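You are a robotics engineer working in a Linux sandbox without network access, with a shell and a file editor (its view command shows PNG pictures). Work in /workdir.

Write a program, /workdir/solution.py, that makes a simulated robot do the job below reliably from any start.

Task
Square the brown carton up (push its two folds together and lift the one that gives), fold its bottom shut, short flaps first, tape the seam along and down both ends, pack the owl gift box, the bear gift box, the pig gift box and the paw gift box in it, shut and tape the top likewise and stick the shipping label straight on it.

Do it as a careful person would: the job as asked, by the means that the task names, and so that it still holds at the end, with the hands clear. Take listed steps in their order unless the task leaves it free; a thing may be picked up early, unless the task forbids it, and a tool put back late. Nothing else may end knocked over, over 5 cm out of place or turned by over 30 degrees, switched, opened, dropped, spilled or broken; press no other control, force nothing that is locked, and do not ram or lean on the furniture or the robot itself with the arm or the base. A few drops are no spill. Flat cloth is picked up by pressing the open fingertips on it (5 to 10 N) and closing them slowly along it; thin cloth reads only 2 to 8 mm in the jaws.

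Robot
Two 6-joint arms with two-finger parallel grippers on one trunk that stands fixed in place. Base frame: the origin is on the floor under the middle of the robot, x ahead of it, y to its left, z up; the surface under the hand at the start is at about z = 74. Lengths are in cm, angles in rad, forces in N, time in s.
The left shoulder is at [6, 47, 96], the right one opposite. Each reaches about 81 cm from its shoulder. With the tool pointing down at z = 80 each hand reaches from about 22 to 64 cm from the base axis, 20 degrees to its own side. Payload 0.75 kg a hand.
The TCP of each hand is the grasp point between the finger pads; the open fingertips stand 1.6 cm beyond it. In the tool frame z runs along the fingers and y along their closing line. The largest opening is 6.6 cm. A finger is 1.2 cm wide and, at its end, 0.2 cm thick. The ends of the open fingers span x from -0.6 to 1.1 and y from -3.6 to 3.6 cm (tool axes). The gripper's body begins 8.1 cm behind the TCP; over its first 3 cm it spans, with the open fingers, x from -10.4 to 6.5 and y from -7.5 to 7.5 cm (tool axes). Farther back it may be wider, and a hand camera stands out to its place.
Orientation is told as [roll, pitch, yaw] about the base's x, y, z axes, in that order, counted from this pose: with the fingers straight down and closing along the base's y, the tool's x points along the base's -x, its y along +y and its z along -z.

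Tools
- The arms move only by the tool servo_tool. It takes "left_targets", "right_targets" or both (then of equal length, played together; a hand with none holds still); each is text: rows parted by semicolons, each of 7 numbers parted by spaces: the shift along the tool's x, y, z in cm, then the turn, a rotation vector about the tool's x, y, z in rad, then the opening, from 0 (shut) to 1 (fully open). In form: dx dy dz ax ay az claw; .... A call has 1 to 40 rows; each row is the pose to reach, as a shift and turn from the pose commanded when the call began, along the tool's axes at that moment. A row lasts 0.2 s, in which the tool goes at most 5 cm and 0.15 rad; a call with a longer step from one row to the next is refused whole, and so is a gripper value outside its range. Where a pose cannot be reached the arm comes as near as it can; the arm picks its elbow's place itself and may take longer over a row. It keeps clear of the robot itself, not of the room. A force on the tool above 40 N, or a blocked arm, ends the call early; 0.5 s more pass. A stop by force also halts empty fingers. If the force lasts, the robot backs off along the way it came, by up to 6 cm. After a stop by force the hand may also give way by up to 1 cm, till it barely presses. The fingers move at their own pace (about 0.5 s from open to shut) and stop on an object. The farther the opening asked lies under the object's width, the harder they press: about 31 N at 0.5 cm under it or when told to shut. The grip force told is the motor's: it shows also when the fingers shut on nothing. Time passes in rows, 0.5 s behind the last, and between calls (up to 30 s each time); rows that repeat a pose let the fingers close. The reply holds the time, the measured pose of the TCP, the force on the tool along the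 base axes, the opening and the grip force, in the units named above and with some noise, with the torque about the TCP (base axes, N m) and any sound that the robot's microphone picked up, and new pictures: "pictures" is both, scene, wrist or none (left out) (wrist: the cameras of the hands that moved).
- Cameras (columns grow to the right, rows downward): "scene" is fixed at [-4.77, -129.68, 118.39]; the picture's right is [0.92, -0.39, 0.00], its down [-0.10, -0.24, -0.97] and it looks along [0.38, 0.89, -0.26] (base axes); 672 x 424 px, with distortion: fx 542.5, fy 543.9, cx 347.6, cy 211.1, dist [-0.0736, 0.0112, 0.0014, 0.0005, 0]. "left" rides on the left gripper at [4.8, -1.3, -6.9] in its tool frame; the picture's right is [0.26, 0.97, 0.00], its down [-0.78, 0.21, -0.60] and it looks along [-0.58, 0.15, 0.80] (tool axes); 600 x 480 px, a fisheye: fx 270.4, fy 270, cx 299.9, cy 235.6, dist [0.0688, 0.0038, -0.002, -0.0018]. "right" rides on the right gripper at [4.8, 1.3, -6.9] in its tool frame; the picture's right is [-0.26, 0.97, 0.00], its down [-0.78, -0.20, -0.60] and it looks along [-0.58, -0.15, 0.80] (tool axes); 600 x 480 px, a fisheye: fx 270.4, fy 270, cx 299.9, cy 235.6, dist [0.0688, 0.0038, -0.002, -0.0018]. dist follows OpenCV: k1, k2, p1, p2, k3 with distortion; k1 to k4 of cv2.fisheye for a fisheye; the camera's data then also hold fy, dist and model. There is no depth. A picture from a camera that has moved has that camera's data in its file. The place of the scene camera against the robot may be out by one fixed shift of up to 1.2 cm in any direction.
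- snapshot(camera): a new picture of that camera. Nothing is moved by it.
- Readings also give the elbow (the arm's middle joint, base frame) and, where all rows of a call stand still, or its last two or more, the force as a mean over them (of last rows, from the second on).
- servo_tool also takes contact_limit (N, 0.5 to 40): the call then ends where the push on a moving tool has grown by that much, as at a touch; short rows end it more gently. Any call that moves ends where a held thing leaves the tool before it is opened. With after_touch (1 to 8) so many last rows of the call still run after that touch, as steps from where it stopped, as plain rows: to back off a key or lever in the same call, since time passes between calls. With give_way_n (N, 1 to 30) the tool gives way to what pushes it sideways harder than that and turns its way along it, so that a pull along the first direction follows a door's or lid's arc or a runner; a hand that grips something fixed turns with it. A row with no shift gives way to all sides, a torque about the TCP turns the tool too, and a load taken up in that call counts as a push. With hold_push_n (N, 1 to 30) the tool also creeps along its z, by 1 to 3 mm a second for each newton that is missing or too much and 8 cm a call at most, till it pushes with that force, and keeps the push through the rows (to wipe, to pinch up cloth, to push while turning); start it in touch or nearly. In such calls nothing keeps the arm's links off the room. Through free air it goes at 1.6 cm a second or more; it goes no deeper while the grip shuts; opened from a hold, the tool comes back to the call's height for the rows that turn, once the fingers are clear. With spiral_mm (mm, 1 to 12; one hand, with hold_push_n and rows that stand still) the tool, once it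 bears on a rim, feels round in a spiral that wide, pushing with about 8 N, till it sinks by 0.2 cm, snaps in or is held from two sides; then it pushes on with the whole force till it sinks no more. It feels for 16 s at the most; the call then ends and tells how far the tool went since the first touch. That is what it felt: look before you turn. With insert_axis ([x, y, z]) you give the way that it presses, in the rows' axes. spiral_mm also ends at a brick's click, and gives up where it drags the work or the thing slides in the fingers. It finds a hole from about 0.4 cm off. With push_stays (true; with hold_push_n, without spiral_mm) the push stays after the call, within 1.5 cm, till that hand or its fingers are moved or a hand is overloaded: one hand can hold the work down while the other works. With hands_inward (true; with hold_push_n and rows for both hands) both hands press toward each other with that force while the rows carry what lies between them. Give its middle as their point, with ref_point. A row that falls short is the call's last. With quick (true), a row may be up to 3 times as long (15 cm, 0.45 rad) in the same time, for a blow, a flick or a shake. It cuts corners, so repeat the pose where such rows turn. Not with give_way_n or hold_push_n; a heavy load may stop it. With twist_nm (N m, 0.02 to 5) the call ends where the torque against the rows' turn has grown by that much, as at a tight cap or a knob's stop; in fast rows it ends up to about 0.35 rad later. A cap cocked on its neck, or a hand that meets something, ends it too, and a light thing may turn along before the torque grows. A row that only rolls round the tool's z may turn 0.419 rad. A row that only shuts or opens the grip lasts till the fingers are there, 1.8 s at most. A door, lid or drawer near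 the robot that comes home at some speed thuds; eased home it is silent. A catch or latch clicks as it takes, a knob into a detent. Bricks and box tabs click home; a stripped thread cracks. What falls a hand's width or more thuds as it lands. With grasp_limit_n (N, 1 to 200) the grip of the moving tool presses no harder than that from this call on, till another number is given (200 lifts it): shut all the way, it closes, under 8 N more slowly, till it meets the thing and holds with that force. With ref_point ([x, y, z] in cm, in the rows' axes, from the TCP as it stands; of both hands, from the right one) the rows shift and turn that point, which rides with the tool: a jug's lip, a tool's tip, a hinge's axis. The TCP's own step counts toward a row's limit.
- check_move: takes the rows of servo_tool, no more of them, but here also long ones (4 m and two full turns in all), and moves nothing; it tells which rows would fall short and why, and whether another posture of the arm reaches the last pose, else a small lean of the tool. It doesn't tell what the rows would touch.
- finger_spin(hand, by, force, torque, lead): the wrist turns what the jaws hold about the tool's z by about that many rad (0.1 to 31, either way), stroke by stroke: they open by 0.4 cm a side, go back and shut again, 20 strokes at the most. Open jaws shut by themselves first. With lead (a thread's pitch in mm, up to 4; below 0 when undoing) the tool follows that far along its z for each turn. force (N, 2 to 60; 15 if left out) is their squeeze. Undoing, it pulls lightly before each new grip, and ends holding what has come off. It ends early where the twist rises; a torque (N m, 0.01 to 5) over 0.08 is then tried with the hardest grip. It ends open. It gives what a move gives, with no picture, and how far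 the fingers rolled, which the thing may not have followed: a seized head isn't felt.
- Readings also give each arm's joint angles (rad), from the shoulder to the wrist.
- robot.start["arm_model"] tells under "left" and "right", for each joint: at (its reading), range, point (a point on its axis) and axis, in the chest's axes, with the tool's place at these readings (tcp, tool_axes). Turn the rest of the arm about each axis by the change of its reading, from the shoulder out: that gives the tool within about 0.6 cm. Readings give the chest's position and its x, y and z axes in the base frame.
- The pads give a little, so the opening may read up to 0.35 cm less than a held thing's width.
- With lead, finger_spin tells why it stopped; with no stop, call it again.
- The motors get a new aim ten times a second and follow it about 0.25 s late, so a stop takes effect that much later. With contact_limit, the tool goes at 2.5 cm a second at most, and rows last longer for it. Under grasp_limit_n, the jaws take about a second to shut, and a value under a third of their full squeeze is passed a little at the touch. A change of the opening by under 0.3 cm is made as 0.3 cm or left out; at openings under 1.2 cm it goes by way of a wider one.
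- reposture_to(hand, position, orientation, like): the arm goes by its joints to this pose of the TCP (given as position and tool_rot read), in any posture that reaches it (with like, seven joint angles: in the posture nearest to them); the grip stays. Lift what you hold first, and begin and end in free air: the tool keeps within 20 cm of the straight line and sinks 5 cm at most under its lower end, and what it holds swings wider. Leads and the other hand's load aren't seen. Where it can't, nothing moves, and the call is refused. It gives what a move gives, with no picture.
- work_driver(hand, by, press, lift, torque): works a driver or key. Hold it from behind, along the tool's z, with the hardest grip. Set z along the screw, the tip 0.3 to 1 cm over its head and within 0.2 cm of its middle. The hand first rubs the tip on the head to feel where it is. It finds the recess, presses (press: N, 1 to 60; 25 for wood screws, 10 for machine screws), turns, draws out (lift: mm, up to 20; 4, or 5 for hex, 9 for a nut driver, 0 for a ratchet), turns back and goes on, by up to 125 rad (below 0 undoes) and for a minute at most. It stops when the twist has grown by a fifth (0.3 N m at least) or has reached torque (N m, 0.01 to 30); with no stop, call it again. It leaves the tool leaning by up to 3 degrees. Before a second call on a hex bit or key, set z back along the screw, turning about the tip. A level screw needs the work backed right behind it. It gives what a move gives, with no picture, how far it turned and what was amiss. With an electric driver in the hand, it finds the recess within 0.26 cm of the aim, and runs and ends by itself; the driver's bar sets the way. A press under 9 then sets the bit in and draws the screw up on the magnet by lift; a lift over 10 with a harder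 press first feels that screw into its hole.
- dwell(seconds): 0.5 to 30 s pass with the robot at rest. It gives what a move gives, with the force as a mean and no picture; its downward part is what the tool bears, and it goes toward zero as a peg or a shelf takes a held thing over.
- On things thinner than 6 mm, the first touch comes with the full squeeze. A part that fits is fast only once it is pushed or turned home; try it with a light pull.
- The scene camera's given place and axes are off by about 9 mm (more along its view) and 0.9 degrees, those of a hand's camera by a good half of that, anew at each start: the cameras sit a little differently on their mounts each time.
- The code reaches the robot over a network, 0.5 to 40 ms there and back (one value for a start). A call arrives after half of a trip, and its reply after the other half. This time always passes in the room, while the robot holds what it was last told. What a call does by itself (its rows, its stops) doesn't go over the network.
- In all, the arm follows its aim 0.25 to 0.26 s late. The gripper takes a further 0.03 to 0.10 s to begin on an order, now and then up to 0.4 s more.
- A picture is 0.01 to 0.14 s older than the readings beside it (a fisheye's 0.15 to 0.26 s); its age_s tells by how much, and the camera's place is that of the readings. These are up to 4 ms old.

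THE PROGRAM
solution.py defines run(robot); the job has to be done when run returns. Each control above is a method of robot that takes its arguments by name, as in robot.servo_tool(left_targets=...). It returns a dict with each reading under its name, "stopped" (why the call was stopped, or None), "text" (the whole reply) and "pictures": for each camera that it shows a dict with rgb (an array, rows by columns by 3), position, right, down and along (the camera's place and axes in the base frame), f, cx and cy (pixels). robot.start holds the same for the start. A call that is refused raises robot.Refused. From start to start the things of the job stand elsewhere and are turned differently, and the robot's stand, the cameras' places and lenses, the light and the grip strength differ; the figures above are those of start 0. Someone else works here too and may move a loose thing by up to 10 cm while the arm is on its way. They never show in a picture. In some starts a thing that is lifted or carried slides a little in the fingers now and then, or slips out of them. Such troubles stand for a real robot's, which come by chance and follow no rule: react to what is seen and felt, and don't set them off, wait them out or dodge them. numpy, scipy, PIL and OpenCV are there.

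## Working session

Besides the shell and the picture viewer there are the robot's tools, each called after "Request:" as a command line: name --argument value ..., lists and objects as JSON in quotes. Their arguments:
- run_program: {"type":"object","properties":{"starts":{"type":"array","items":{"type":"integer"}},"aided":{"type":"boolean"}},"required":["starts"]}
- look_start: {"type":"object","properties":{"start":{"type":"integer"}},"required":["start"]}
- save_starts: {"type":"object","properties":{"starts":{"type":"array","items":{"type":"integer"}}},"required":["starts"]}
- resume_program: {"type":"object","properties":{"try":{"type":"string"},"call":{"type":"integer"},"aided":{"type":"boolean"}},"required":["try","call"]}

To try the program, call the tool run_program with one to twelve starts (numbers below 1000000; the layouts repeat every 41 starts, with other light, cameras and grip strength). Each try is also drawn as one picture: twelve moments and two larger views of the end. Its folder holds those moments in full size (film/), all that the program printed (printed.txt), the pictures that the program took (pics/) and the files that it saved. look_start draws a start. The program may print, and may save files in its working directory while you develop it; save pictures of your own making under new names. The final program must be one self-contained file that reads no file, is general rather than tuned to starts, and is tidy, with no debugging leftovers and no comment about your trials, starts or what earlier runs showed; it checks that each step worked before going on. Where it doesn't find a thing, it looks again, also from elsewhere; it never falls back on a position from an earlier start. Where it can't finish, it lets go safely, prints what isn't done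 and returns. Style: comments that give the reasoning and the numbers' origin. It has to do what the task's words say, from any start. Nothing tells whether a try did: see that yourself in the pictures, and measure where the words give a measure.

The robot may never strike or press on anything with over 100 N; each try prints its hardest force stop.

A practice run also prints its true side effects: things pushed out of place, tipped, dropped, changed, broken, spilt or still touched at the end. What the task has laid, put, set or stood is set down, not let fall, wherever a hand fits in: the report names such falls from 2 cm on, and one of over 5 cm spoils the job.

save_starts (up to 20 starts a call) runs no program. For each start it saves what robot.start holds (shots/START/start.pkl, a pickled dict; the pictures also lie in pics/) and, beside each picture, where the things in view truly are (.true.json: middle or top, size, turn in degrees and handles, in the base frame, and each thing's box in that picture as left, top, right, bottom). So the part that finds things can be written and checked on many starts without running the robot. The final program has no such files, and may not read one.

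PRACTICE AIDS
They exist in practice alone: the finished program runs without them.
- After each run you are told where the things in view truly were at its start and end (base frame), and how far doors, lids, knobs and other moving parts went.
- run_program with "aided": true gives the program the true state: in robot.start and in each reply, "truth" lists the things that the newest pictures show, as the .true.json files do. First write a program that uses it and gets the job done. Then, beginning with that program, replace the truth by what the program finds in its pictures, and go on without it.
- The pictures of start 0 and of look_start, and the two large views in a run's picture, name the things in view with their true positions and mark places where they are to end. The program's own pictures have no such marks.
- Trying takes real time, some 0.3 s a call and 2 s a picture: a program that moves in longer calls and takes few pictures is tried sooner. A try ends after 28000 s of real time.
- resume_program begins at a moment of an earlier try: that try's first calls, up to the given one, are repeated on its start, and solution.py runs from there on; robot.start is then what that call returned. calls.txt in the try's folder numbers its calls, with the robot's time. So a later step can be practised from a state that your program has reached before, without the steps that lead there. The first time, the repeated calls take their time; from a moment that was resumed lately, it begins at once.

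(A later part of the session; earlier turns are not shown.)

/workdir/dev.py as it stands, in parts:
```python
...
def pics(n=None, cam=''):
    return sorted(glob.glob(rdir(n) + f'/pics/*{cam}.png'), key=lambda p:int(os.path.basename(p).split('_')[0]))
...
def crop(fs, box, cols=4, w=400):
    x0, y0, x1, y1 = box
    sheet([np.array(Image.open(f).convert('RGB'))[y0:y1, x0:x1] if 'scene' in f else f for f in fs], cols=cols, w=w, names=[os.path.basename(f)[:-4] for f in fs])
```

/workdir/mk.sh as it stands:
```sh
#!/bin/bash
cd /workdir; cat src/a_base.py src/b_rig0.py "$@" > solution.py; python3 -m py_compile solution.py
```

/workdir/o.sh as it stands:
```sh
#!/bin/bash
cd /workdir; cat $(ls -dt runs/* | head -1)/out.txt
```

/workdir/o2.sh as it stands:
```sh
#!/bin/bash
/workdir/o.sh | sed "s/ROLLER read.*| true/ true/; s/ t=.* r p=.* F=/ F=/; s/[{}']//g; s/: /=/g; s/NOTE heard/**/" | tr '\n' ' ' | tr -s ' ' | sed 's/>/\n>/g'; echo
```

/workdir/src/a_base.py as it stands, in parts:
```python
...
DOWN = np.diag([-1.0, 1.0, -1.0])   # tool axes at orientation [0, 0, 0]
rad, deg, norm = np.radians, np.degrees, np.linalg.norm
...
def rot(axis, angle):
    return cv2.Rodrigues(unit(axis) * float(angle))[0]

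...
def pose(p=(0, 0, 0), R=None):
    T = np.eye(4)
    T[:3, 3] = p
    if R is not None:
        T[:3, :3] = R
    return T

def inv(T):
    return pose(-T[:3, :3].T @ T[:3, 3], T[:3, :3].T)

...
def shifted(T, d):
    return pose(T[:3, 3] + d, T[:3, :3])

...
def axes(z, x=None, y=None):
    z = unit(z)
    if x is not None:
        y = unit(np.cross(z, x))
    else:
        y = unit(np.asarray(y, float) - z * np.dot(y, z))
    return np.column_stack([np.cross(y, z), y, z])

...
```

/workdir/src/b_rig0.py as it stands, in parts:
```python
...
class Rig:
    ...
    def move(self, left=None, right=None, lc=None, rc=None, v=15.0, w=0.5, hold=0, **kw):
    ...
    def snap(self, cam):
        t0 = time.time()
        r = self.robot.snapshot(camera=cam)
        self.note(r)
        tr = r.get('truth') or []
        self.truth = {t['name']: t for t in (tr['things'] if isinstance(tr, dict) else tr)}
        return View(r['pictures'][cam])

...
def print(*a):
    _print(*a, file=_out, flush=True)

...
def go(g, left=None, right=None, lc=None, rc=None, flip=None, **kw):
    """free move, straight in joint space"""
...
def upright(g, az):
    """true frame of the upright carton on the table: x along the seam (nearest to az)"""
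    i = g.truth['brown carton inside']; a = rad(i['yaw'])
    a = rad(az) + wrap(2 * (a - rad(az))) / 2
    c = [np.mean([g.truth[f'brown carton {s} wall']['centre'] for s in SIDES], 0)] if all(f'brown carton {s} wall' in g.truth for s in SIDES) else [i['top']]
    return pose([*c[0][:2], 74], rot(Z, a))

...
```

Request:
resume_program --try "041_start16" --call 138 --aided true

```text
start 16: the program ran to its end; ended at 385 s after 17 calls; force stops 0; side effects: pk gun is still touched; picture: runs/042_start16/film.png
truly, at the start (base frame, cm): brown carton middle [40.6, -7.4, 74.2], turned -103.0 degrees; owl gift box middle [35.8, 28.1, 76.1], turned -113.0 degrees; brown carton inside top [36.3, -6.4, 82.3], turned -103.0 degrees; bear gift box middle [26.8, 28.5, 75.6], turned -78.0 degrees; pig gift box middle [41.0, 12.7, 75.7], turned -110.0 degrees; paw gift box middle [31.7, 13.2, 75.4], turned -90.0 degrees; shipping label middle [48.9, 24.8, 81.5], turned -59.0 degrees; label feeder middle [51.1, 26.2, 77.7], turned -59.0 degrees; brown carton left bottom flap middle [32.8, -2.5, 74.8], turned to 0.0 degrees (shut 90.0, open 0.0); brown carton front bottom flap middle [31.7, -5.4, 74.2], turned to 0.0 degrees (shut 90.0, open 0.0); brown carton back bottom flap middle [28.1, -20.9, 75.1], turned to 0.0 degrees (shut 90.0, open 0.0); brown carton left wall middle [41.3, -4.5, 74.8], turned to 2.0 degrees (shut 90.0, open 0.0); brown carton right bottom flap middle [27.8, -23.9, 74.5], turned to -0.0 degrees (shut 90.0, open 0.0); brown carton back wall middle [37.0, -23.0, 75.1], turned to 178.0 degrees (shut 90.0, open 0.0); brown carton right wall middle [36.3, -26.0, 74.5], turned to 2.0 degrees (shut 90.0, open 0.0); brown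 carton left top flap middle [49.8, -6.5, 74.8], turned to 0.0 degrees (shut 90.0, open 0.0)
truly, at the end (base frame, cm): brown carton middle [31.0, -18.4, 87.1], turned -35.0 degrees; owl gift box middle [35.8, 28.1, 76.1], turned -113.0 degrees; brown carton inside top [35.7, -11.6, 91.6], turned -35.0 degrees; bear gift box middle [26.8, 28.5, 75.6], turned -78.0 degrees; pig gift box middle [41.6, 13.6, 75.7], turned -102.0 degrees; paw gift box middle [31.7, 13.2, 75.4], turned -90.0 degrees; shipping label middle [48.0, 25.6, 81.5], turned -65.0 degrees; red tape gun middle [42.6, -46.3, 110.3], turned -147.0 degrees; brown carton left bottom flap middle [29.7, -7.5, 91.8], turned to 90.0 degrees (shut 90.0, open 0.0); brown carton left wall middle [26.4, -5.2, 87.1], turned to 90.8 degrees (shut 90.0, open 0.0); brown carton back bottom flap middle [37.8, -8.1, 92.2], turned to 90.3 degrees (shut 90.0, open 0.0); brown carton front bottom flap middle [33.3, -15.0, 92.2], turned to 90.2 degrees (shut 90.0, open 0.0); brown carton back wall middle [40.1, -4.8, 87.1], turned to 89.2 degrees (shut 90.0, open 0.0); brown carton left top flap middle [26.3, -5.2, 78.4], turned to -0.1 degrees (shut 90.0, open 0.0); brown carton right bottom flap middle [41.4, -15.7, 91.8], turned to 90.0 degrees (shut 90.0, open 0.0); brown carton back top flap middle [40.1, -4.8, 78.0], turned to 0.3 degrees (shut 90.0, open 0.0)
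truly, parts that move: brown carton left bottom flap turns from 90 (shut) to 0 (open) degrees: 0 at the start, 0 to 90 on the way, 90 at the end; brown carton front bottom flap turns from 90 (shut) to 0 (open) degrees: 0 at the start, 0 to 90.3 on the way, 90.2 at the end; brown carton back bottom flap turns from 90 (shut) to 0 (open) degrees: 0 at the start, 0 to 90.3 on the way, 90.3 at the end; brown carton left wall turns from 90 (shut) to 0 (open) degrees: 2 at the start, 2 to 90.8 on the way, 90.8 at the end; brown carton right bottom flap turns from 90 (shut) to 0 (open) degrees: -0 at the start, -0 to 90 on the way, 90 at the end; brown carton back wall turns from 90 (shut) to 0 (open) degrees: 178 at the start, 89.2 to 178 on the way, 89.2 at the end; brown carton right wall turns from 90 (shut) to 0 (open) degrees: 2 at the start, 2 to 90.8 on the way, 90.8 at the end; brown carton left top flap turns from 90 (shut) to 0 (open) degrees: 0 at the start, -0.1 to 0 on the way, -0.1 at the end
```

```bash
cd /workdir && ./o2.sh; python3 -c "
from dev import *
crop(pics(None,'scene')[2:]+pics(None,'left')[-1:],(120,110,330,270),5,340)"
```

```text
restored /workdir/runs/041_start16/cmds.pkl 15 
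> y=-0.5, x=10, t=35, fz=-12 #2 F=-1 -3 -5 w=2.18 ** rip true 11.9 -0.7 19.1 tilt 35 yaw -1.1 lean -3.0 c0 Mw -33 
> x=12, t=40, fz=-10 #3 F=1 -3 -6 w=2.17 true 13.9 -0.8 18.7 tilt 40 yaw -0.7 lean -3.0 c1 Mw -35 
> x=13, t=45, fz=-4 #4 F=1 -4 -6 w=2.17 true 14.1 -1.2 20.0 tilt 47 yaw 1.0 lean -3.1 c0 Mw -41 
> x=14.3, t=62, fz=0, z=19 z=16.6 #5 F=0 -0 -3 w=2.17 true 15.1 -1.2 17.9 tilt 66 yaw 2.9 lean -2.0 c1 Mw -34 
> x=12.6 fx=-5 #6 F=-4 7 -5 w=2.2 ** rip true 12.7 -1.0 17.2 tilt 64 yaw 1.1 lean -2.0 c1 Mw -82 
> fx=-7 #7 F=-5 7 -4 w=2.27 true 12.5 -1.0 16.6 tilt 62 yaw 1.5 lean -1.0 c0 Mw -94 
> z=15 #8 F=-4 4 -2 w=2.27 ** rip true 12.5 -0.9 15.6 tilt 62 yaw 1.5 lean -1.0 c0 Mw -94 
> z=13 #9 F=-6 4 -2 w=2.27 ** rip true 12.4 -0.9 13.6 tilt 62 yaw 1.7 lean -1.0 c4 Mw -89 
> t=55, fx=-4 #10 F=-3 5 -5 w=2.27 true 12.5 -1.3 13.2 tilt 55 yaw 2.0 lean -1.1 c1 Mw -47 
> t=48, fx=-4 #11 F=-3 5 -5 w=2.27 true 12.5 -1.3 13.4 tilt 48 yaw 2.3 lean -0.9 c1 Mw -54 
> t=41, fx=-4 #12 F=-3 6 -3 w=2.27 ** snap true 12.5 -1.2 13.6 tilt 41 yaw 2.8 lean -1.0 c0 Mw -50 
> fx=0 x=16 #13 F=1 -3 -4 w=2.27 true 17.7 -1.6 13.7 tilt 39 yaw 3.6 lean -2.9 c0 Mw -31 
> z=26, t=10 #14 F=1 1 -6 w=2.24 true 17.2 -1.5 27.2 tilt 9 yaw 2.6 lean -3.4 c1 Mw -15 TRUTH bbf=90.3 fbf=90.2 lbf=90.0 rbf=90.0 btf=-1.4 ltf=-0.1 bw=89.2 lw=90.8 rw=90.8 ([30.9, -18.8, 87.1], -35.0, 90) ([35.6, -12.1, 91.6], -35.0) #15 t=378 l p=38.9 -4.4 99.7 e=0.3 0.3 -0.5 er=1 F=1 0 -1 w=0.0 #16 F=-2 1 -6 w=2.2 #17 t=385 l p=22.7 1.6 99.6 e=0.1 -0.2 0.3 er=1 F=2 -2 0 w=6.57 
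```

View /workdir/tmp/a.png

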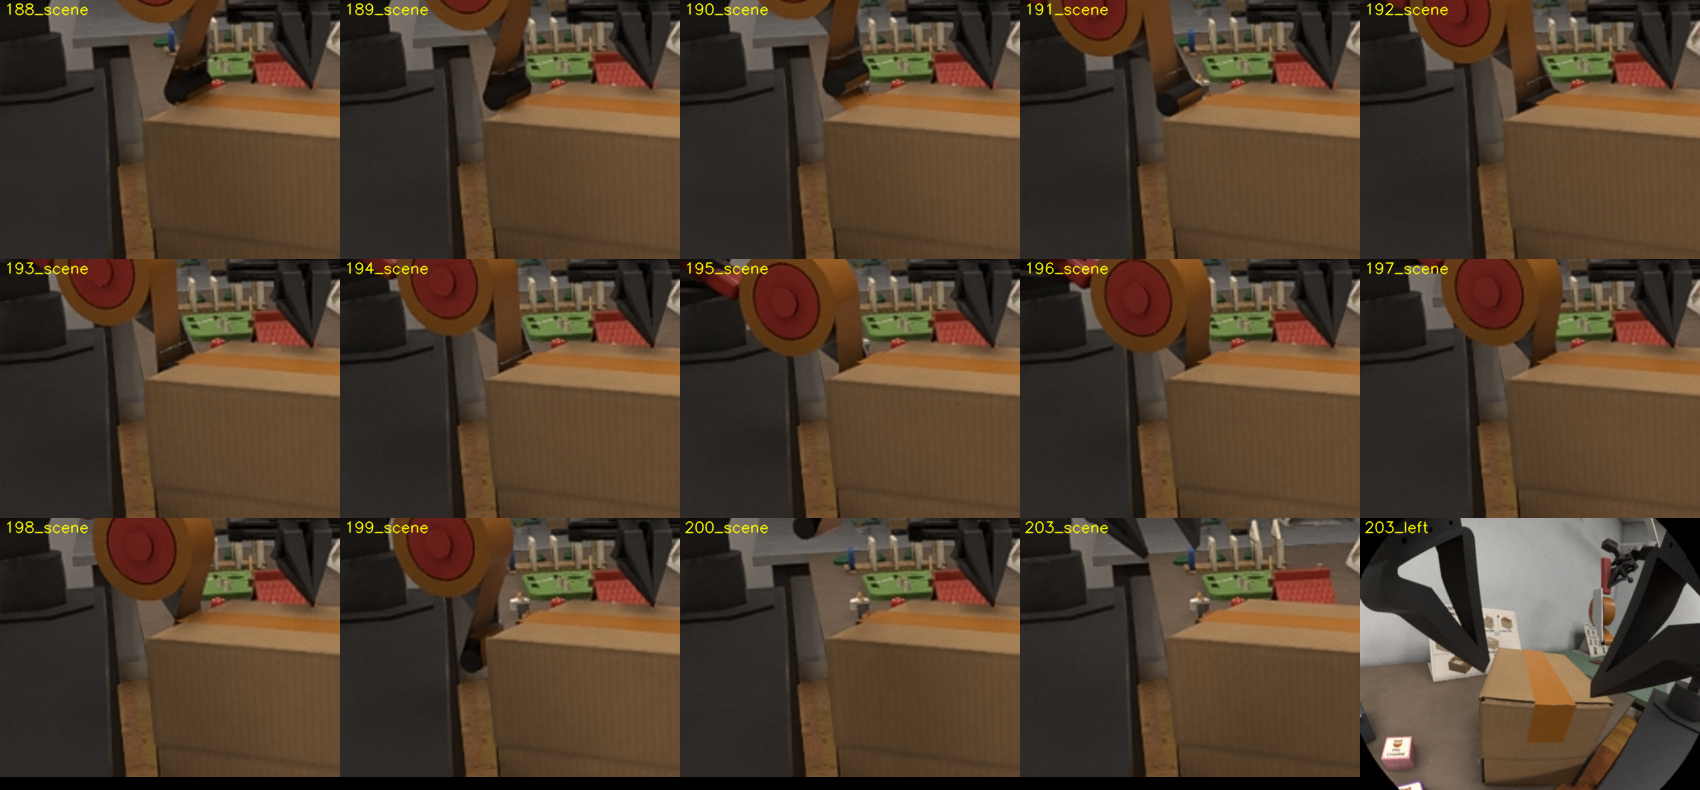

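```bash
cd /workdir
cat tmp/lay.py; cat exp/e19.py exp/e20.py exp/e21.py exp/e16.py exp/e11.py exp/e12.py
```

```text
import sys; sys.path.insert(0,'/workdir')
from dev import *
ims=[]
S=2.1
def px(p): return (int((55-p[1])*S),int((80-p[0])*S))
def rect(im,c,sz,yaw,col):
    R=rot(Z,rad(yaw))[:2,:2]; P=[px(np.array(c[:2])+R@(np.array(sz[:2])*k/2)) for k in ([1,1],[1,-1],[-1,-1],[-1,1])]
    cv2.polylines(im,[np.array(P)],True,col,1,cv2.LINE_AA)
for n in range(40):
    T={}
    for f in glob.glob(f'/workdir/shots/{n}/pics/*.true.json'):
        for t in json.load(open(f))['things']: T[t['name']]=t
    im=np.full((int(70*S),int(140*S),3),255,np.uint8); im[-1]=0; im[:,-1]=0
    cv2.line(im,px((18,60)),px((18,-60)),(0,0,0)); cv2.line(im,px((18,0)),px((80,0)),(200,200,200)); cv2.line(im,px((40,60)),px((40,-90)),(200,200,200))
    cv2.circle(im,px((6,47)),int(60*S),(200,200,255)); cv2.circle(im,px((6,-47)),int(60*S),(200,200,255))
    for k,t in T.items():
        if 'gift' in k: rect(im,t['centre'],t['size'],t['yaw'],(0,150,0))
        elif k=='shipping label': rect(im,t['centre'],t['size'],t['yaw'],(0,0,255)); rect(im,np.array(t['centre'])+2.6*heading(rad(t['yaw']+90)),[12,11.8],t['yaw'],(0,0,0))
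        elif 'gun' in k:
            h=np.array(t['handles'][0] if 'handles' in t else t['centre']); R=rot(Z,rad(t['yaw']))
            cv2.line(im,px(h+R@[-6,0,0]),px(h+R@[7,0,0]),(255,0,0),3); cv2.circle(im,px(h+R@[12.6,2.45,0]),int(5.5*S),(255,0,0)); cv2.circle(im,px(h+R@[23.4,-3.3,0]),3,(255,0,0))
        elif k=='brown carton inside':
            R=rot(Z,rad(t['yaw']+90)); c=np.array(t['top'])+R@[4.5,-8,0]; rect(im,c,[26,38],t['yaw']+90,(150,90,0))
        elif 'carton' not in k and 'size' in t and 'centre' in t and 'feeder' not in k: rect(im,t['centre'],t['size'],t.get('yaw',0),(150,150,150))
    cv2.putText(im,str(n),(3,im.shape[0]-4),0,.45,(0,0,0))
    ims.append(im)
sheet(ims,cols=5,w=ims[0].shape[1])
def main(g):
    g.snap('scene'); C, th = carton(g)
    G = lambda x, p=0: C @ pose([x, -16 * np.cos(rad(th)), 16 * np.sin(rad(th)) + 0.18], rot(Y, rad(p)) @ axes(X, x=-Y))
    go(g, right=shifted(G(-17, 20), Z * 8), rc=0.7)
    g.move(right=G(-16.5, 20), v=8)
    g.move(right=[G(-13, 18), G(-8, 5), G(-6.1)], v=5)
    g.move(rc=0, hold=4)
    g.move(right=shifted(G(-6.1), Z * 12), v=8)
    B = G(-6.1); R1 = rot(C[:3, 1], rad(90)) @ B[:3, :3]
    yaw = np.arctan2(C[1, 0], C[0, 0])
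    R2 = rot(Z, -yaw) @ R1
    g.move(right=[pose([40, -22, 104], R1), pose([43, -9, 102], R2)])
    g.move(right=pose([43, -9, 93.0], R2), v=5)
    g.move(rc=0.4, hold=3); g.move(right=[pose([43, -9, 103], R2), pose([40, -20, 106], R2)], v=10, pictures='scene'); state(g)
    H = {s: hinge(g, s) for s in SIDES}; g.mem['H'] = H
    xm = (H['left'][0, 3] + H['right'][0, 3]) / 2
    for s in SIDES: H[s][0, 3] = xm
    def P(s, th, r, lean=25):
        R0 = rot(Y, -rad(lean)) @ rot(Z, -MIRROR[s] * rad(90)) @ DOWN
        return H[s] @ pose(vec(r * np.sin(rad(th)), 0, r * np.cos(rad(th))) - 1.6 * R0[:, 2], R0)
    def both(*a, **k):
        g.move(left=[P('left', *x) for x in a], right=[P('right', *x) for x in a], pictures='scene', **k); state(g)
    go(g, left=P('left', -15, 12), right=P('right', -15, 12), lc=0, rc=0)
    both((-15, 6.5), (0, 6.5), (20, 6.5), (45, 6.5), v=5)
    both((65, 6.2), (88, 5.8), v=5)
    both((65, 6.5), (30, 7), (0, 9), v=5)
    both((30, 6.5), (65, 6.2), (88, 5.8), (110, 5.2, 18), (130, 4.8, 14), v=5)
    both((110, 5.2, 18), (88, 5.8), (65, 6.5), (30, 7), (0, 9), v=5)
def main(g):
    H = g.mem['H']
    def P(s, th, r, lean=25):
        R0 = rot(Y, -rad(lean)) @ rot(Z, -MIRROR[s] * rad(90)) @ DOWN
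        return H[s] @ pose(vec(r * np.sin(rad(th)), 0, r * np.cos(rad(th))) - 1.6 * R0[:, 2], R0)
    def both(*a, see=True, **k):
        g.move(left=[P('left', *x) for x in a], right=[P('right', *x) for x in a], pictures='scene' if see else None, **k)
        if see: state(g)
    dn = ((60, 6.5), (88, 5.8), (110, 5.2, 18), (130, 4.8, 14)); up = ((110, 5.2, 18), (88, 5.8), (50, 6.5))
    both((30, 7), *dn, v=5, see=False); both(*up, v=5)
    both(*dn, v=5, hold=40); both(*up, v=5)
    both(*dn, (150, 5, 5), (165, 5, 0), v=5); both((130, 4.8, 14), *up, v=5)
    both(*dn, (150, 5, 5), (165, 5, 0), v=5, see=False); both((130, 4.8, 14), *up, v=1)
    both(up[-1], hold=38)
def main(g):
    go(g, left=tool([28, 16, 106], -50, 20))
    g.snap('scene'); K = upright(g, 90)
    G = lambda K, z: K @ pose([0, 8.2, z], rot(Z, -rad(0)) @ DOWN)
    go(g, right=G(K, 31), rc=0.6)
    g.move(right=G(K, 21.5), v=8); g.move(rc=0, hold=3)
    K2 = pose([37, -11, 74], rot(Z, rad(145)))
    g.move(right=[G(K, 23.5), G(K2, 23.5), G(K2, 21.5)], v=8); g.move(rc=0.5, hold=3); g.move(right=G(K2, 31), pictures='scene'); state(g)
    K = upright(g, 145)
    if gap(K, K2)[1] > 0.4: K = K2
    g.mem['K'] = K
    H = {'right': K @ pose([0, 8.2, 18.1], rot(Z, -rad(90))), 'left': K @ pose([0, -8.2, 18.1], rot(Z, rad(90)))}
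    def P(s, th, r, lean=30):
        return tool(apply(H[s], [r * np.sin(rad(th)), 0, r * np.cos(rad(th))]), -85 if s == 'left' else 55, lean)
    def both(*a, **k):
        g.move(left=[P('left', *x) for x in a], right=[P('right', *x) for x in a], pictures='scene', **k); state(g)
    go(g, left=P('left', -15, 12, 45), right=P('right', -15, 12, 45), lc=0, rc=0)
    both((-15, 6.5, 45), (0, 6.5, 45), (20, 6.5, 45), (45, 6.2, 45), v=5)
    both((65, 5.8, 45), (90, 5.2, 45), v=5)
    dwell(g, 30)
    both((65, 5.8, 45), (30, 7, 45), (0, 11, 45), v=5)
    g.move(right=shifted(g.cmd['right'], [0, -5, 5]))
    go(g, right=aim('right', [46, -44, 77], 6, 85, 30, 30), rc=1)
    g.snap('right'); print(g.truth.get('red tape gun'))
def main(g):
    C = g.mem['C']; ey = C[:3, 1]
    T = g.now['right']
    g.move(left=[shifted(g.cmd['left'], 4 * ey + 4 * Z), shifted(g.cmd['left'], 10 * ey + 10 * Z), shifted(g.cmd['left'], [-10, 24, 22])], v=10, pictures='scene'); state(g)
    C, th = carton(g)
    y0 = (inv(C) @ g.now['right'])[1, 3] + 16 * np.cos(rad(th))
    R = lambda a, r: pose(apply(C, [0, y0 - r * np.cos(rad(a)), 1.9 + r * np.sin(rad(a))]), T[:3, :3])
    g.move(right=[R(a, 15.7) for a in np.linspace(th, 158, 5)], v=5, pictures='scene'); state(g)
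    for a in (135, 115, 95):
        g.move(right=R(a, 16.5), v=5, pictures='scene'); state(g)
    g.move(right=R(90, 20), v=5, hold=4, pictures='scene'); state(g)
def main(g):
    C = g.mem['C'] = true_flat(g); ey = C[:3, 1]
    def P(p, az, lean, edge):
        R = axes(heading(rad(az)) * np.sin(rad(lean)) - Z * np.cos(rad(lean)), x=edge)
        return C @ pose(np.array(p) - R @ [0.25, 0, 1.6], R)
    L = lambda y, z: P([0, y, z], -90, 35, -X)
    R = lambda y, z: P([-1, y, z], 90, 30, -X)
    go(g, left=L(12.5, 10), right=R(-29, 10), lc=0, rc=0)
    g.move(left=L(12, 1.5), right=R(-28.5, 1.5), v=5)
    g.move(left=L(12, -2), contact_limit=6)
    g.move(right=R(-28.5, -2), contact_limit=6)
    zl = g.now['left'][2, 3] - L(0, 0)[2, 3]; zr = g.now['right'][2, 3] - R(0, 0)[2, 3]
    print('touch', zl, zr)
    g.move(right=R(-28.5, zr + 2), v=3)
    g.move(right=R(-28.0, zr + 0.8), v=2)
    e = g.now['right'][2, 3] - g.cmd['right'][2, 3]
    g.move(right=R(-25.0, zr + 0.8 - e), v=2, pictures='wrist'); state(g)
    for i in range(5):
        g.move(right=shifted(g.cmd['right'], ey * 0.7 + Z * 0.4), left=shifted(g.cmd['left'], -ey * 0.4), v=2, pictures='scene')
        state(g)
        if g.truth['brown carton back wall']['now'] < 172: break
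    g.snap('left'); g.snap('right')
def main(g):
    C = g.mem['C']; ey = C[:3, 1]; ex = C[:3, 0]
    T0 = g.now['right']; F0 = apply(T0, [0.25, 0, 1.6])
    H = F0 + 16 * (np.cos(rad(7.5)) * ey - np.sin(rad(7.5)) * Z) - 1.5 * ey
    def R(th, push=0.8):
        F = H + 16 * (-np.cos(rad(th)) * ey + np.sin(rad(th)) * Z)
        F = F + push * unit(H + 22 * ey - F)
        return pose(F, rot(ex, rad(np.interp(th, [0, 90, 130], [0, -15, -20])))) @ pose(-F0) @ T0
    Lp = shifted(g.cmd['left'], ey * 2.2 + ex * 1.5 - Z * 0.5)
    g.move(right=[R(t, p) for t, p in ((10, 3.5), (14, 3), (18, 2), (22, 1.2))], left=[blend(g.cmd['left'], Lp, s) for s in (0, .3, .6, 1)], v=3, pictures='scene'); state(g)
    for a, b in ((22, 55), (55, 90), (90, 110)):
        g.move(right=[R(t) for t in np.linspace(a, b, 8)[1:]], v=6, pictures='both'); state(g)
    g.move(right=shifted(R(100, -2), -4 * ey), v=5, pictures='scene'); state(g)
    g.move(right=R(60, -8), v=5, pictures='scene'); state(g)
    g.move(right=g.cmd['right'], hold=30, pictures='scene'); state(g)
```

```bash
cd /workdir && python3 tmp/lay.py
```

```text
(no output)
```

View /workdir/tmp/a.png

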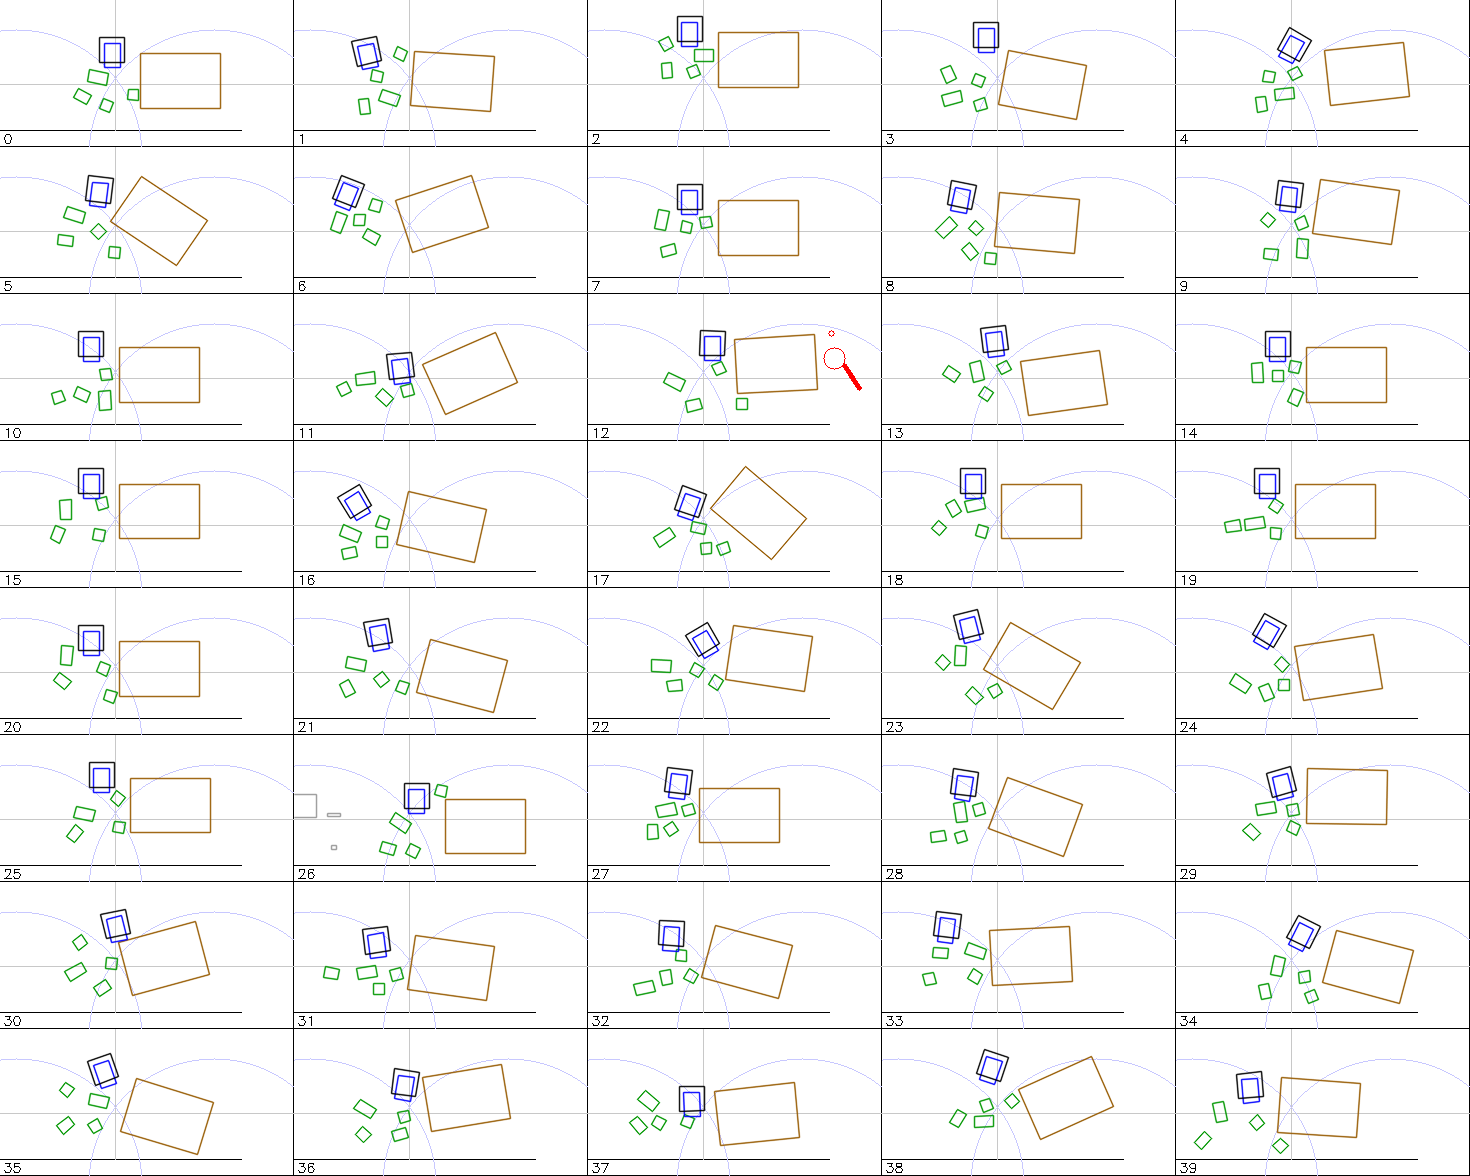

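```bash
cd /workdir
cat > exp/e35.py <<'E'
def main(g):
    global GRIP
    GRIP = g.mem['GRIP']
    def lab(): t = g.truth.get('shipping label'); print('  LABEL', t and (t['centre'], t['yaw'], t['tilt'], t['foot_top_z'], t['size']), g.truth.get('label feeder', {}).get('centre'))
    g.snap('scene'); K = g.mem['K'] = upright(g, 145)
    G0 = pose([43, -50, 76.9], rot(Z, rad(15)))
    gr = lambda beta: pose([4.85, 0, 0], rot(Y, -rad(beta)) @ rot(Z, np.pi) @ DOWN) @ pose([-.25, 0, -1.1])
    nose = pose([24.3, 0, -2.9])
    path = [G0 @ nose @ pose(R=rot(Y, rad(b))) @ inv(nose) @ gr(b) for b in np.linspace(45, 0, 6)]
    g.move(right=[shifted(path[0], 10 * Z), path[0]]); g.move(right=path, v=7)
    g.move(rc=0.8, hold=3); g.move(right=shifted(path[-1], 20 * Z))
    t = {'centre': [48.0, 25.6, 81.5], 'yaw': -65}
    B = pose(t['centre'], rot(Z, rad(t['yaw'] + 90)))
    def H(x, z, p): return pose([x, 0, z], rot(Y, rad(p)) @ axes(X, x=-Y)) @ pose([0, 0, -1.6])
    g.move(left=shifted(g.cmd['left'], [0, 5, 5]))
    go(g, left=B @ H(-8, 8, 25), lc=0.3)
    g.move(left=B @ H(-7.5, 0.3, 20), v=6, pictures='both'); lab()
    g.move(left=B @ H(-4.1, 0, 20), v=3, pictures='both'); lab()
    g.move(lc=0, hold=4, pictures='both'); lab()
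    g.move(left=B @ H(-6, 0.7, 20), v=3, pictures='both'); lab()
    g.move(left=B @ H(-9, 3, 20), v=3, pictures='both'); lab()
    g.move(left=B @ H(-11, 16, 20), v=6, pictures='both'); lab()
    g.mem['B'] = B
E
./mk.sh exp/e35.py; python3 dry.py 42 17
```

```text
#2 rows=30 {'right q5': (-0.35, 25)} ('r', [0.01, 0.52, 1.35, -0.01, 1.28, -3.4])
#3 rows=16 {'right q5': (-0.39, 15)} ('r', [-0.05, 0.53, 1.84, -0.01, 0.78, -3.45])
#4 rows=4 {'right q5': (-0.39, 3)} ('r', [-0.05, 0.53, 1.84, -0.01, 0.78, -3.45])
#5 rows=7 {'right q5': (-0.39, 6)} ('r', [-0.05, 0.19, 1.57, -0.01, 1.37, -3.45])
dry end 13 calls 418 s
```

Request:
resume_program --try "042_start16" --call 155 --aided true

```text
start 16: the program ran to its end; ended at 413 s after 13 calls; force stops 0; side effects: none; picture: runs/043_start16/film.png
truly, at the start (base frame, cm): brown carton middle [40.6, -7.4, 74.2], turned -103.0 degrees; owl gift box middle [35.8, 28.1, 76.1], turned -113.0 degrees; brown carton inside top [36.3, -6.4, 82.3], turned -103.0 degrees; bear gift box middle [26.8, 28.5, 75.6], turned -78.0 degrees; pig gift box middle [41.0, 12.7, 75.7], turned -110.0 degrees; paw gift box middle [31.7, 13.2, 75.4], turned -90.0 degrees; shipping label middle [48.9, 24.8, 81.5], turned -59.0 degrees; label feeder middle [51.1, 26.2, 77.7], turned -59.0 degrees; brown carton left bottom flap middle [32.8, -2.5, 74.8], turned to 0.0 degrees (shut 90.0, open 0.0); brown carton front bottom flap middle [31.7, -5.4, 74.2], turned to 0.0 degrees (shut 90.0, open 0.0); brown carton back bottom flap middle [28.1, -20.9, 75.1], turned to 0.0 degrees (shut 90.0, open 0.0); brown carton left wall middle [41.3, -4.5, 74.8], turned to 2.0 degrees (shut 90.0, open 0.0); brown carton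 right bottom flap middle [27.8, -23.9, 74.5], turned to -0.0 degrees (shut 90.0, open 0.0); brown carton back wall middle [37.0, -23.0, 75.1], turned to 178.0 degrees (shut 90.0, open 0.0); brown carton right wall middle [36.3, -26.0, 74.5], turned to 2.0 degrees (shut 90.0, open 0.0); brown carton left top flap middle [49.8, -6.5, 74.8], turned to 0.0 degrees (shut 90.0, open 0.0)
truly, at the end (base frame, cm): brown carton middle [31.1, -18.3, 87.1], turned -34.0 degrees; owl gift box middle [35.8, 28.1, 76.1], turned -113.0 degrees; brown carton inside top [35.7, -11.6, 91.6], turned -34.0 degrees; bear gift box middle [26.8, 28.5, 75.6], turned -78.0 degrees; pig gift box middle [41.6, 13.6, 75.7], turned -102.0 degrees; paw gift box middle [31.7, 13.2, 75.4], turned -90.0 degrees; shipping label middle [48.0, 25.6, 81.5], turned -65.0 degrees; label feeder middle [50.3, 26.7, 77.7], turned -65.0 degrees; brown carton back wall middle [40.1, -4.7, 87.1], turned to 89.2 degrees (shut 90.0, open 0.0); red tape gun middle [48.0, -32.8, 76.7], turned -26.0 degrees; brown carton back bottom flap middle [37.8, -8.1, 92.2], turned to 90.3 degrees (shut 90.0, open 0.0); brown carton left wall middle [26.4, -5.2, 87.1], turned to 90.8 degrees (shut 90.0, open 0.0); brown carton right wall middle [44.8, -17.8, 87.1], turned to 90.8 degrees (shut 90.0, open 0.0); brown carton left top flap middle [26.3, -5.2, 78.4], turned to -0.1 degrees (shut 90.0, open 0.0); brown carton right bottom flap middle [41.4, -15.6, 91.8], turned to 90.0 degrees (shut 90.0, open 0.0); brown carton front bottom flap middle [33.4, -15.0, 92.2], turned to 90.2 degrees (shut 90.0, open 0.0)
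truly, parts that move: brown carton left bottom flap turns from 90 (shut) to 0 (open) degrees: 0 at the start, 0 to 90 on the way, 90 at the end; brown carton front bottom flap turns from 90 (shut) to 0 (open) degrees: 0 at the start, 0 to 90.3 on the way, 90.2 at the end; brown carton back bottom flap turns from 90 (shut) to 0 (open) degrees: 0 at the start, 0 to 90.3 on the way, 90.3 at the end; brown carton left wall turns from 90 (shut) to 0 (open) degrees: 2 at the start, 2 to 90.8 on the way, 90.8 at the end; brown carton right bottom flap turns from 90 (shut) to 0 (open) degrees: -0 at the start, -0 to 90 on the way, 90 at the end; brown carton back wall turns from 90 (shut) to 0 (open) degrees: 178 at the start, 89.2 to 178 on the way, 89.2 at the end; brown carton right wall turns from 90 (shut) to 0 (open) degrees: 2 at the start, 2 to 90.8 on the way, 90.8 at the end; brown carton left top flap turns from 90 (shut) to 0 (open) degrees: 0 at the start, -0.1 to 0 on the way, -0.1 at the end
```

```bash
cd /workdir && ./o.sh; python3 dev.py left 3 560
```

```text
restored /workdir/runs/042_start16/cmds.pkl 17
#2 t=390 r p=52.9 -46.4 102.7 e=0.0 0.0 0.0 er=0 F=-4 -0 -6 w=2.18
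   NOTE right hand out of reach, approached as far as the arm can row 23 (row 23: joint 6 at its end (1 is at the shoulder); short by 0.9 cm and 0.105 rad)
#3 t=390 r p=53.1 -46.4 102.6 e=0.0 0.0 0.0 er=0 F=-3 -0 -4 w=2.18
   NOTE right hand out of reach, approached as far as the arm can row 1 (row 1: joint 6 at its end (1 is at the shoulder); short by 1.5 cm and 0.052 rad)
#4 t=392 r p=53.1 -46.4 102.6 e=0.0 0.0 -0.0 er=0 F=-3 -0 -2 w=5.28
   NOTE heard thud
#5 t=393 r p=53.1 -46.4 102.6 e=0.0 0.0 0.0 er=0 F=0 0 -0 w=5.28
   NOTE right hand out of reach, approached as far as the arm can row 1 (row 1: joint 6 at its end (1 is at the shoulder); short by 1.7 cm and 0.105 rad)
#6 t=394 l p=22.8 6.9 104.7 e=0.2 0.1 0.4 er=1 F=0 -2 0 w=6.57
#7 t=402 l p=39.4 21.8 90.6 e=-0.0 0.2 0.4 er=1 F=0 0 0 w=2.03
#8 t=404 l p=39.9 22.0 82.9 e=0.0 0.2 0.5 er=1 F=-1 2 1 w=2.03
  LABEL ([48.0, 25.6, 81.5], -65.0, 0, [81.4, 81.6], [7.6, 11.4, 0.0]) [50.3, 26.7, 77.7]
#9 t=406 l p=41.9 21.8 82.5 e=-1.0 -1.4 0.4 er=2 F=-8 -1 4 w=2.03
  LABEL ([48.0, 25.6, 81.5], -65.0, 0, [81.4, 81.6], [7.6, 11.4, 0.0]) [50.3, 26.7, 77.7]
#10 t=407 l p=43.1 23.5 82.4 e=0.1 0.3 0.4 er=1 F=-1 1 1 w=0.0
  LABEL ([48.0, 25.6, 81.5], -65.0, 0, [81.4, 81.6], [7.6, 11.4, 0.0]) [50.3, 26.7, 77.7]
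#11 t=409 l p=41.1 22.7 83.1 e=-0.1 0.2 0.4 er=1 F=1 -2 -2 w=0.0
  LABEL ([48.0, 25.6, 81.5], -65.0, 0, [81.4, 81.6], [7.6, 11.4, 0.0]) [50.3, 26.7, 77.7]
#12 t=411 l p=38.4 21.3 85.5 e=-0.1 0.1 0.5 er=1 F=2 -2 -2 w=0.0
  LABEL ([48.0, 25.6, 81.5], -65.0, 0, [81.4, 81.6], [7.6, 11.4, 0.0]) [50.3, 26.7, 77.7]
#13 t=413 l p=36.7 20.5 98.4 e=0.0 0.2 0.3 er=1 F=0 -1 -2 w=0.0
  LABEL ([48.0, 25.6, 81.5], -65.0, 0, [81.4, 81.6], [7.6, 11.4, 0.0]) [50.3, 26.7, 77.7]
```

View /workdir/tmp/a.png

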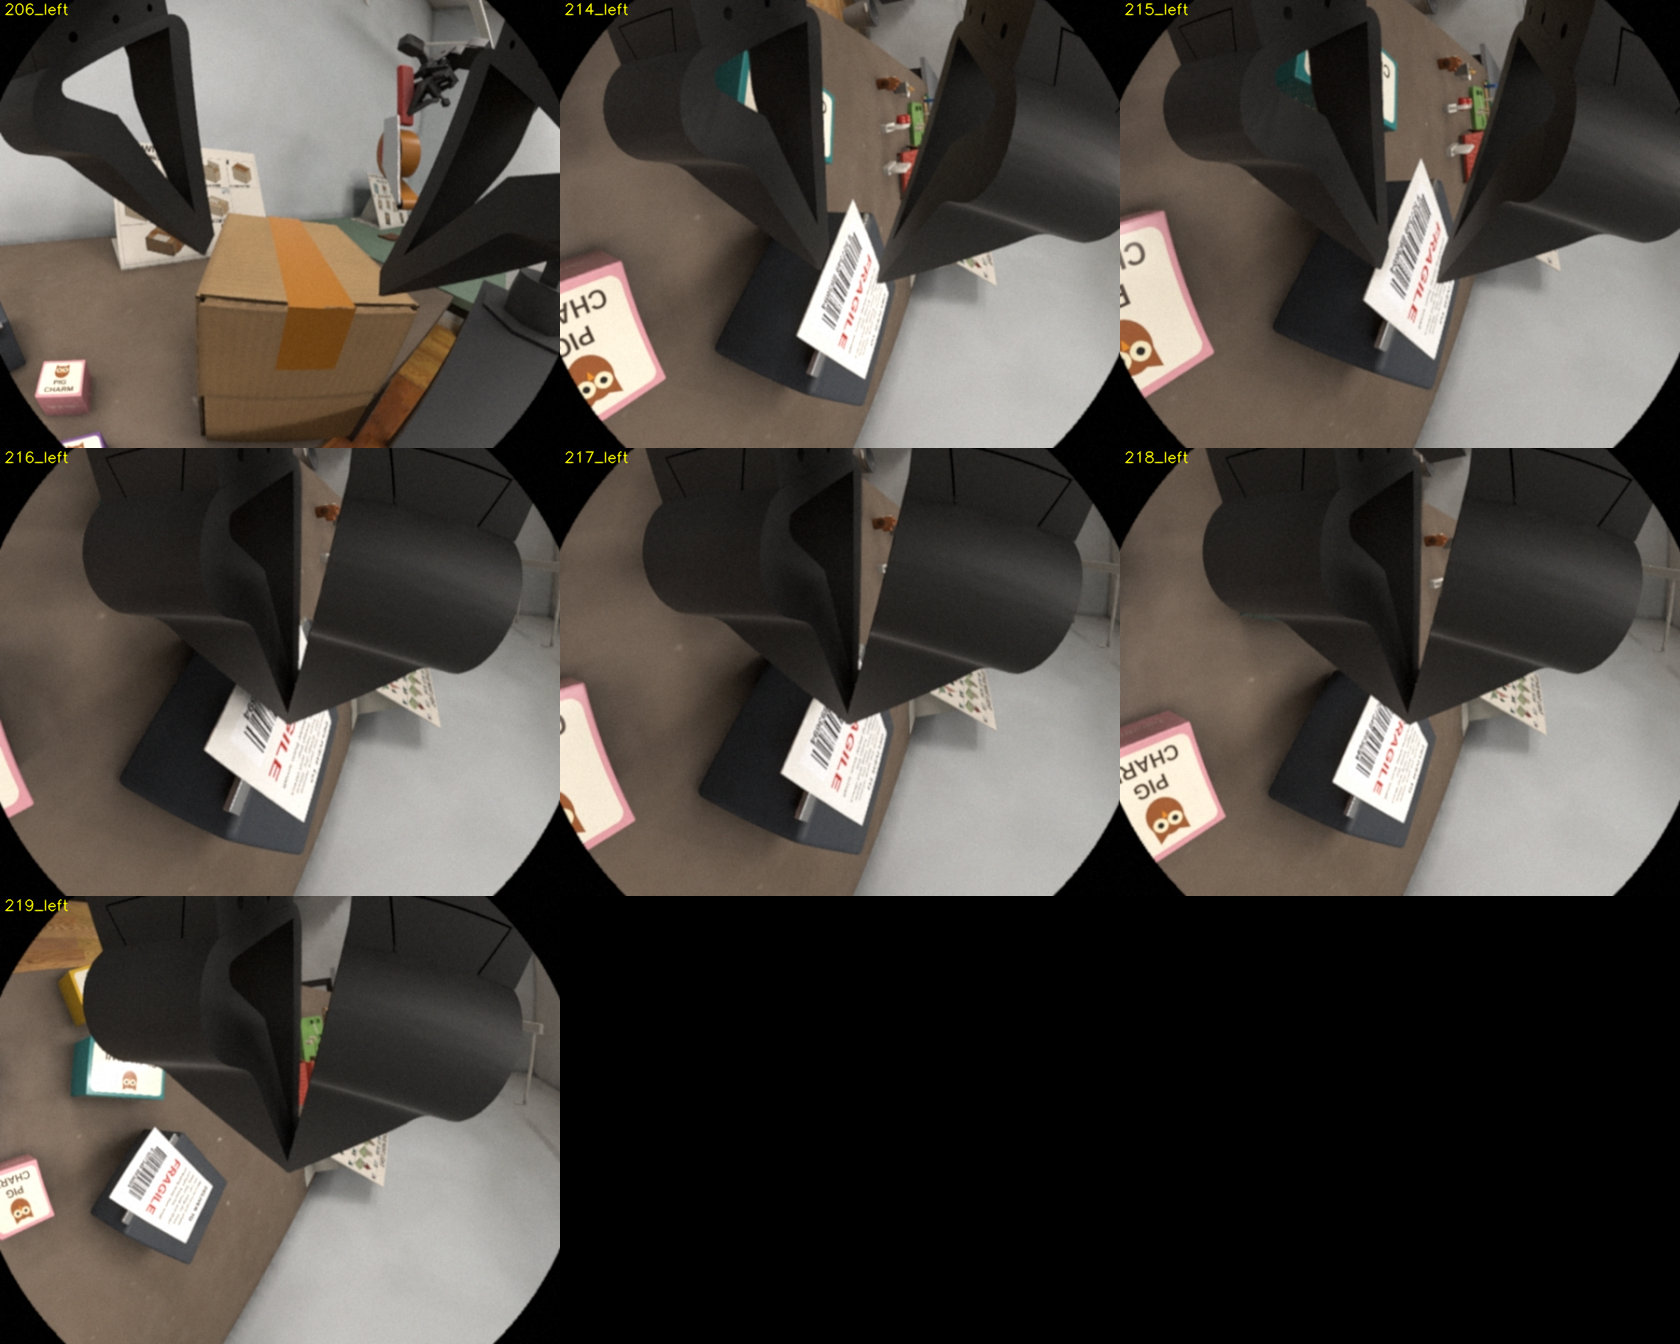

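```bash
cd /workdir && cat > exp/e36.py <<'E'
def main(g):
    def lab(): t = g.truth.get('shipping label'); print('  LABEL', t and (t['centre'], t['yaw'], t['tilt'], t['foot_top_z'], t['size']), g.truth.get('label feeder', {}).get('centre'))
    K = g.mem['K']
    t = {'centre': [48.0, 25.6, 81.5], 'yaw': -65}
    B = g.mem['B'] = pose(t['centre'], rot(Z, rad(t['yaw'] + 90)))
    def H(x, z, p): return pose([x, 0, z], rot(Y, rad(p)) @ axes(X, x=-Y)) @ pose([0, 0, -1.6])
    g.move(left=B @ H(-7.5, -0.6, 20), lc=0.5, v=6)
    g.move(left=B @ H(-4.1, -0.6, 20), v=3, pictures='wrist'); lab()
    g.move(lc=0, hold=4, pictures='both'); lab()
    g.move(left=B @ H(-6, 0, 20), v=3, pictures='both'); lab()
    g.move(left=B @ H(-9, 2, 20), v=3, pictures='both'); lab()
    g.move(left=B @ H(-11, 16, 20), v=6, pictures='both'); lab()
    D = K @ pose([0, 0, 18.3], rot(Z, np.pi))
    g.move(left=D @ H(-5, 6, 20), pictures='both'); lab()
E
./mk.sh exp/e36.py; python3 dry.py 43 8
```

```text
dry end 7 calls 416 s
```

Request:
resume_program --try "043_start16" --call 163 --aided true

```text
start 16: the program ran to its end; ended at 417 s after 7 calls; force stops 0; side effects: pk label is still touched; picture: runs/044_start16/film.png
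truly, at the start (base frame, cm): brown carton middle [40.6, -7.4, 74.2], turned -103.0 degrees; owl gift box middle [35.8, 28.1, 76.1], turned -113.0 degrees; brown carton inside top [36.3, -6.4, 82.3], turned -103.0 degrees; bear gift box middle [26.8, 28.5, 75.6], turned -78.0 degrees; pig gift box middle [41.0, 12.7, 75.7], turned -110.0 degrees; paw gift box middle [31.7, 13.2, 75.4], turned -90.0 degrees; shipping label middle [48.9, 24.8, 81.5], turned -59.0 degrees; label feeder middle [51.1, 26.2, 77.7], turned -59.0 degrees; brown carton left bottom flap middle [32.8, -2.5, 74.8], turned to 0.0 degrees (shut 90.0, open 0.0); brown carton front bottom flap middle [31.7, -5.4, 74.2], turned to 0.0 degrees (shut 90.0, open 0.0); brown carton back bottom flap middle [28.1, -20.9, 75.1], turned to 0.0 degrees (shut 90.0, open 0.0); brown carton left wall middle [41.3, -4.5, 74.8], turned to 2.0 degrees (shut 90.0, open 0.0); brown carton right bottom flap middle [27.8, -23.9, 74.5], turned to -0.0 degrees (shut 90.0, open 0.0); brown carton back wall middle [37.0, -23.0, 75.1], turned to 178.0 degrees (shut 90.0, open 0.0); brown carton right wall middle [36.3, -26.0, 74.5], turned to 2.0 degrees (shut 90.0, open 0.0); brown carton left top flap middle [49.8, -6.5, 74.8], turned to 0.0 degrees (shut 90.0, open 0.0)
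truly, at the end (base frame, cm): brown carton middle [31.1, -18.3, 87.1], turned -34.0 degrees; owl gift box middle [35.8, 28.1, 76.1], turned -113.0 degrees; brown carton inside top [35.7, -11.6, 91.6], turned -34.0 degrees; pig gift box middle [41.6, 13.6, 75.7], turned -102.0 degrees; paw gift box middle [31.7, 13.2, 75.4], turned -90.0 degrees; shipping label middle [34.9, -10.1, 96.4], turned -124.0 degrees; brown carton left bottom flap middle [29.7, -7.4, 91.8], turned to 90.0 degrees (shut 90.0, open 0.0); brown carton back bottom flap middle [37.8, -8.1, 92.2], turned to 90.3 degrees (shut 90.0, open 0.0); brown carton front bottom flap middle [33.4, -15.0, 92.2], turned to 90.2 degrees (shut 90.0, open 0.0); brown carton left wall middle [26.4, -5.2, 87.1], turned to 90.8 degrees (shut 90.0, open 0.0); brown carton right bottom flap middle [41.4, -15.6, 91.8], turned to 90.0 degrees (shut 90.0, open 0.0); brown carton back wall middle [40.1, -4.7, 87.1], turned to 89.2 degrees (shut 90.0, open 0.0); brown carton right wall middle [44.8, -17.8, 87.1], turned to 90.8 degrees (shut 90.0, open 0.0); brown carton left top flap middle [26.3, -5.2, 78.4], turned to -0.1 degrees (shut 90.0, open 0.0); brown carton front top flap middle [31.1, -18.3, 78.0], turned to 0.4 degrees (shut 90.0, open 0.0); brown carton right top flap middle [44.8, -17.8, 78.4], turned to 0.0 degrees (shut 90.0, open 0.0)
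truly, parts that move: brown carton left bottom flap turns from 90 (shut) to 0 (open) degrees: 0 at the start, 0 to 90 on the way, 90 at the end; brown carton front bottom flap turns from 90 (shut) to 0 (open) degrees: 0 at the start, 0 to 90.2 on the way, 90.2 at the end; brown carton back bottom flap turns from 90 (shut) to 0 (open) degrees: 0 at the start, 0 to 90.3 on the way, 90.3 at the end; brown carton left wall turns from 90 (shut) to 0 (open) degrees: 2 at the start, 2 to 90.8 on the way, 90.8 at the end; brown carton right bottom flap turns from 90 (shut) to 0 (open) degrees: -0 at the start, -0 to 90 on the way, 90 at the end; brown carton back wall turns from 90 (shut) to 0 (open) degrees: 178 at the start, 89.2 to 178 on the way, 89.2 at the end; brown carton right wall turns from 90 (shut) to 0 (open) degrees: 2 at the start, 2 to 90.8 on the way, 90.8 at the end; brown carton left top flap turns from 90 (shut) to 0 (open) degrees: 0 at the start, -0.1 to 0 on the way, -0.1 at the end
```

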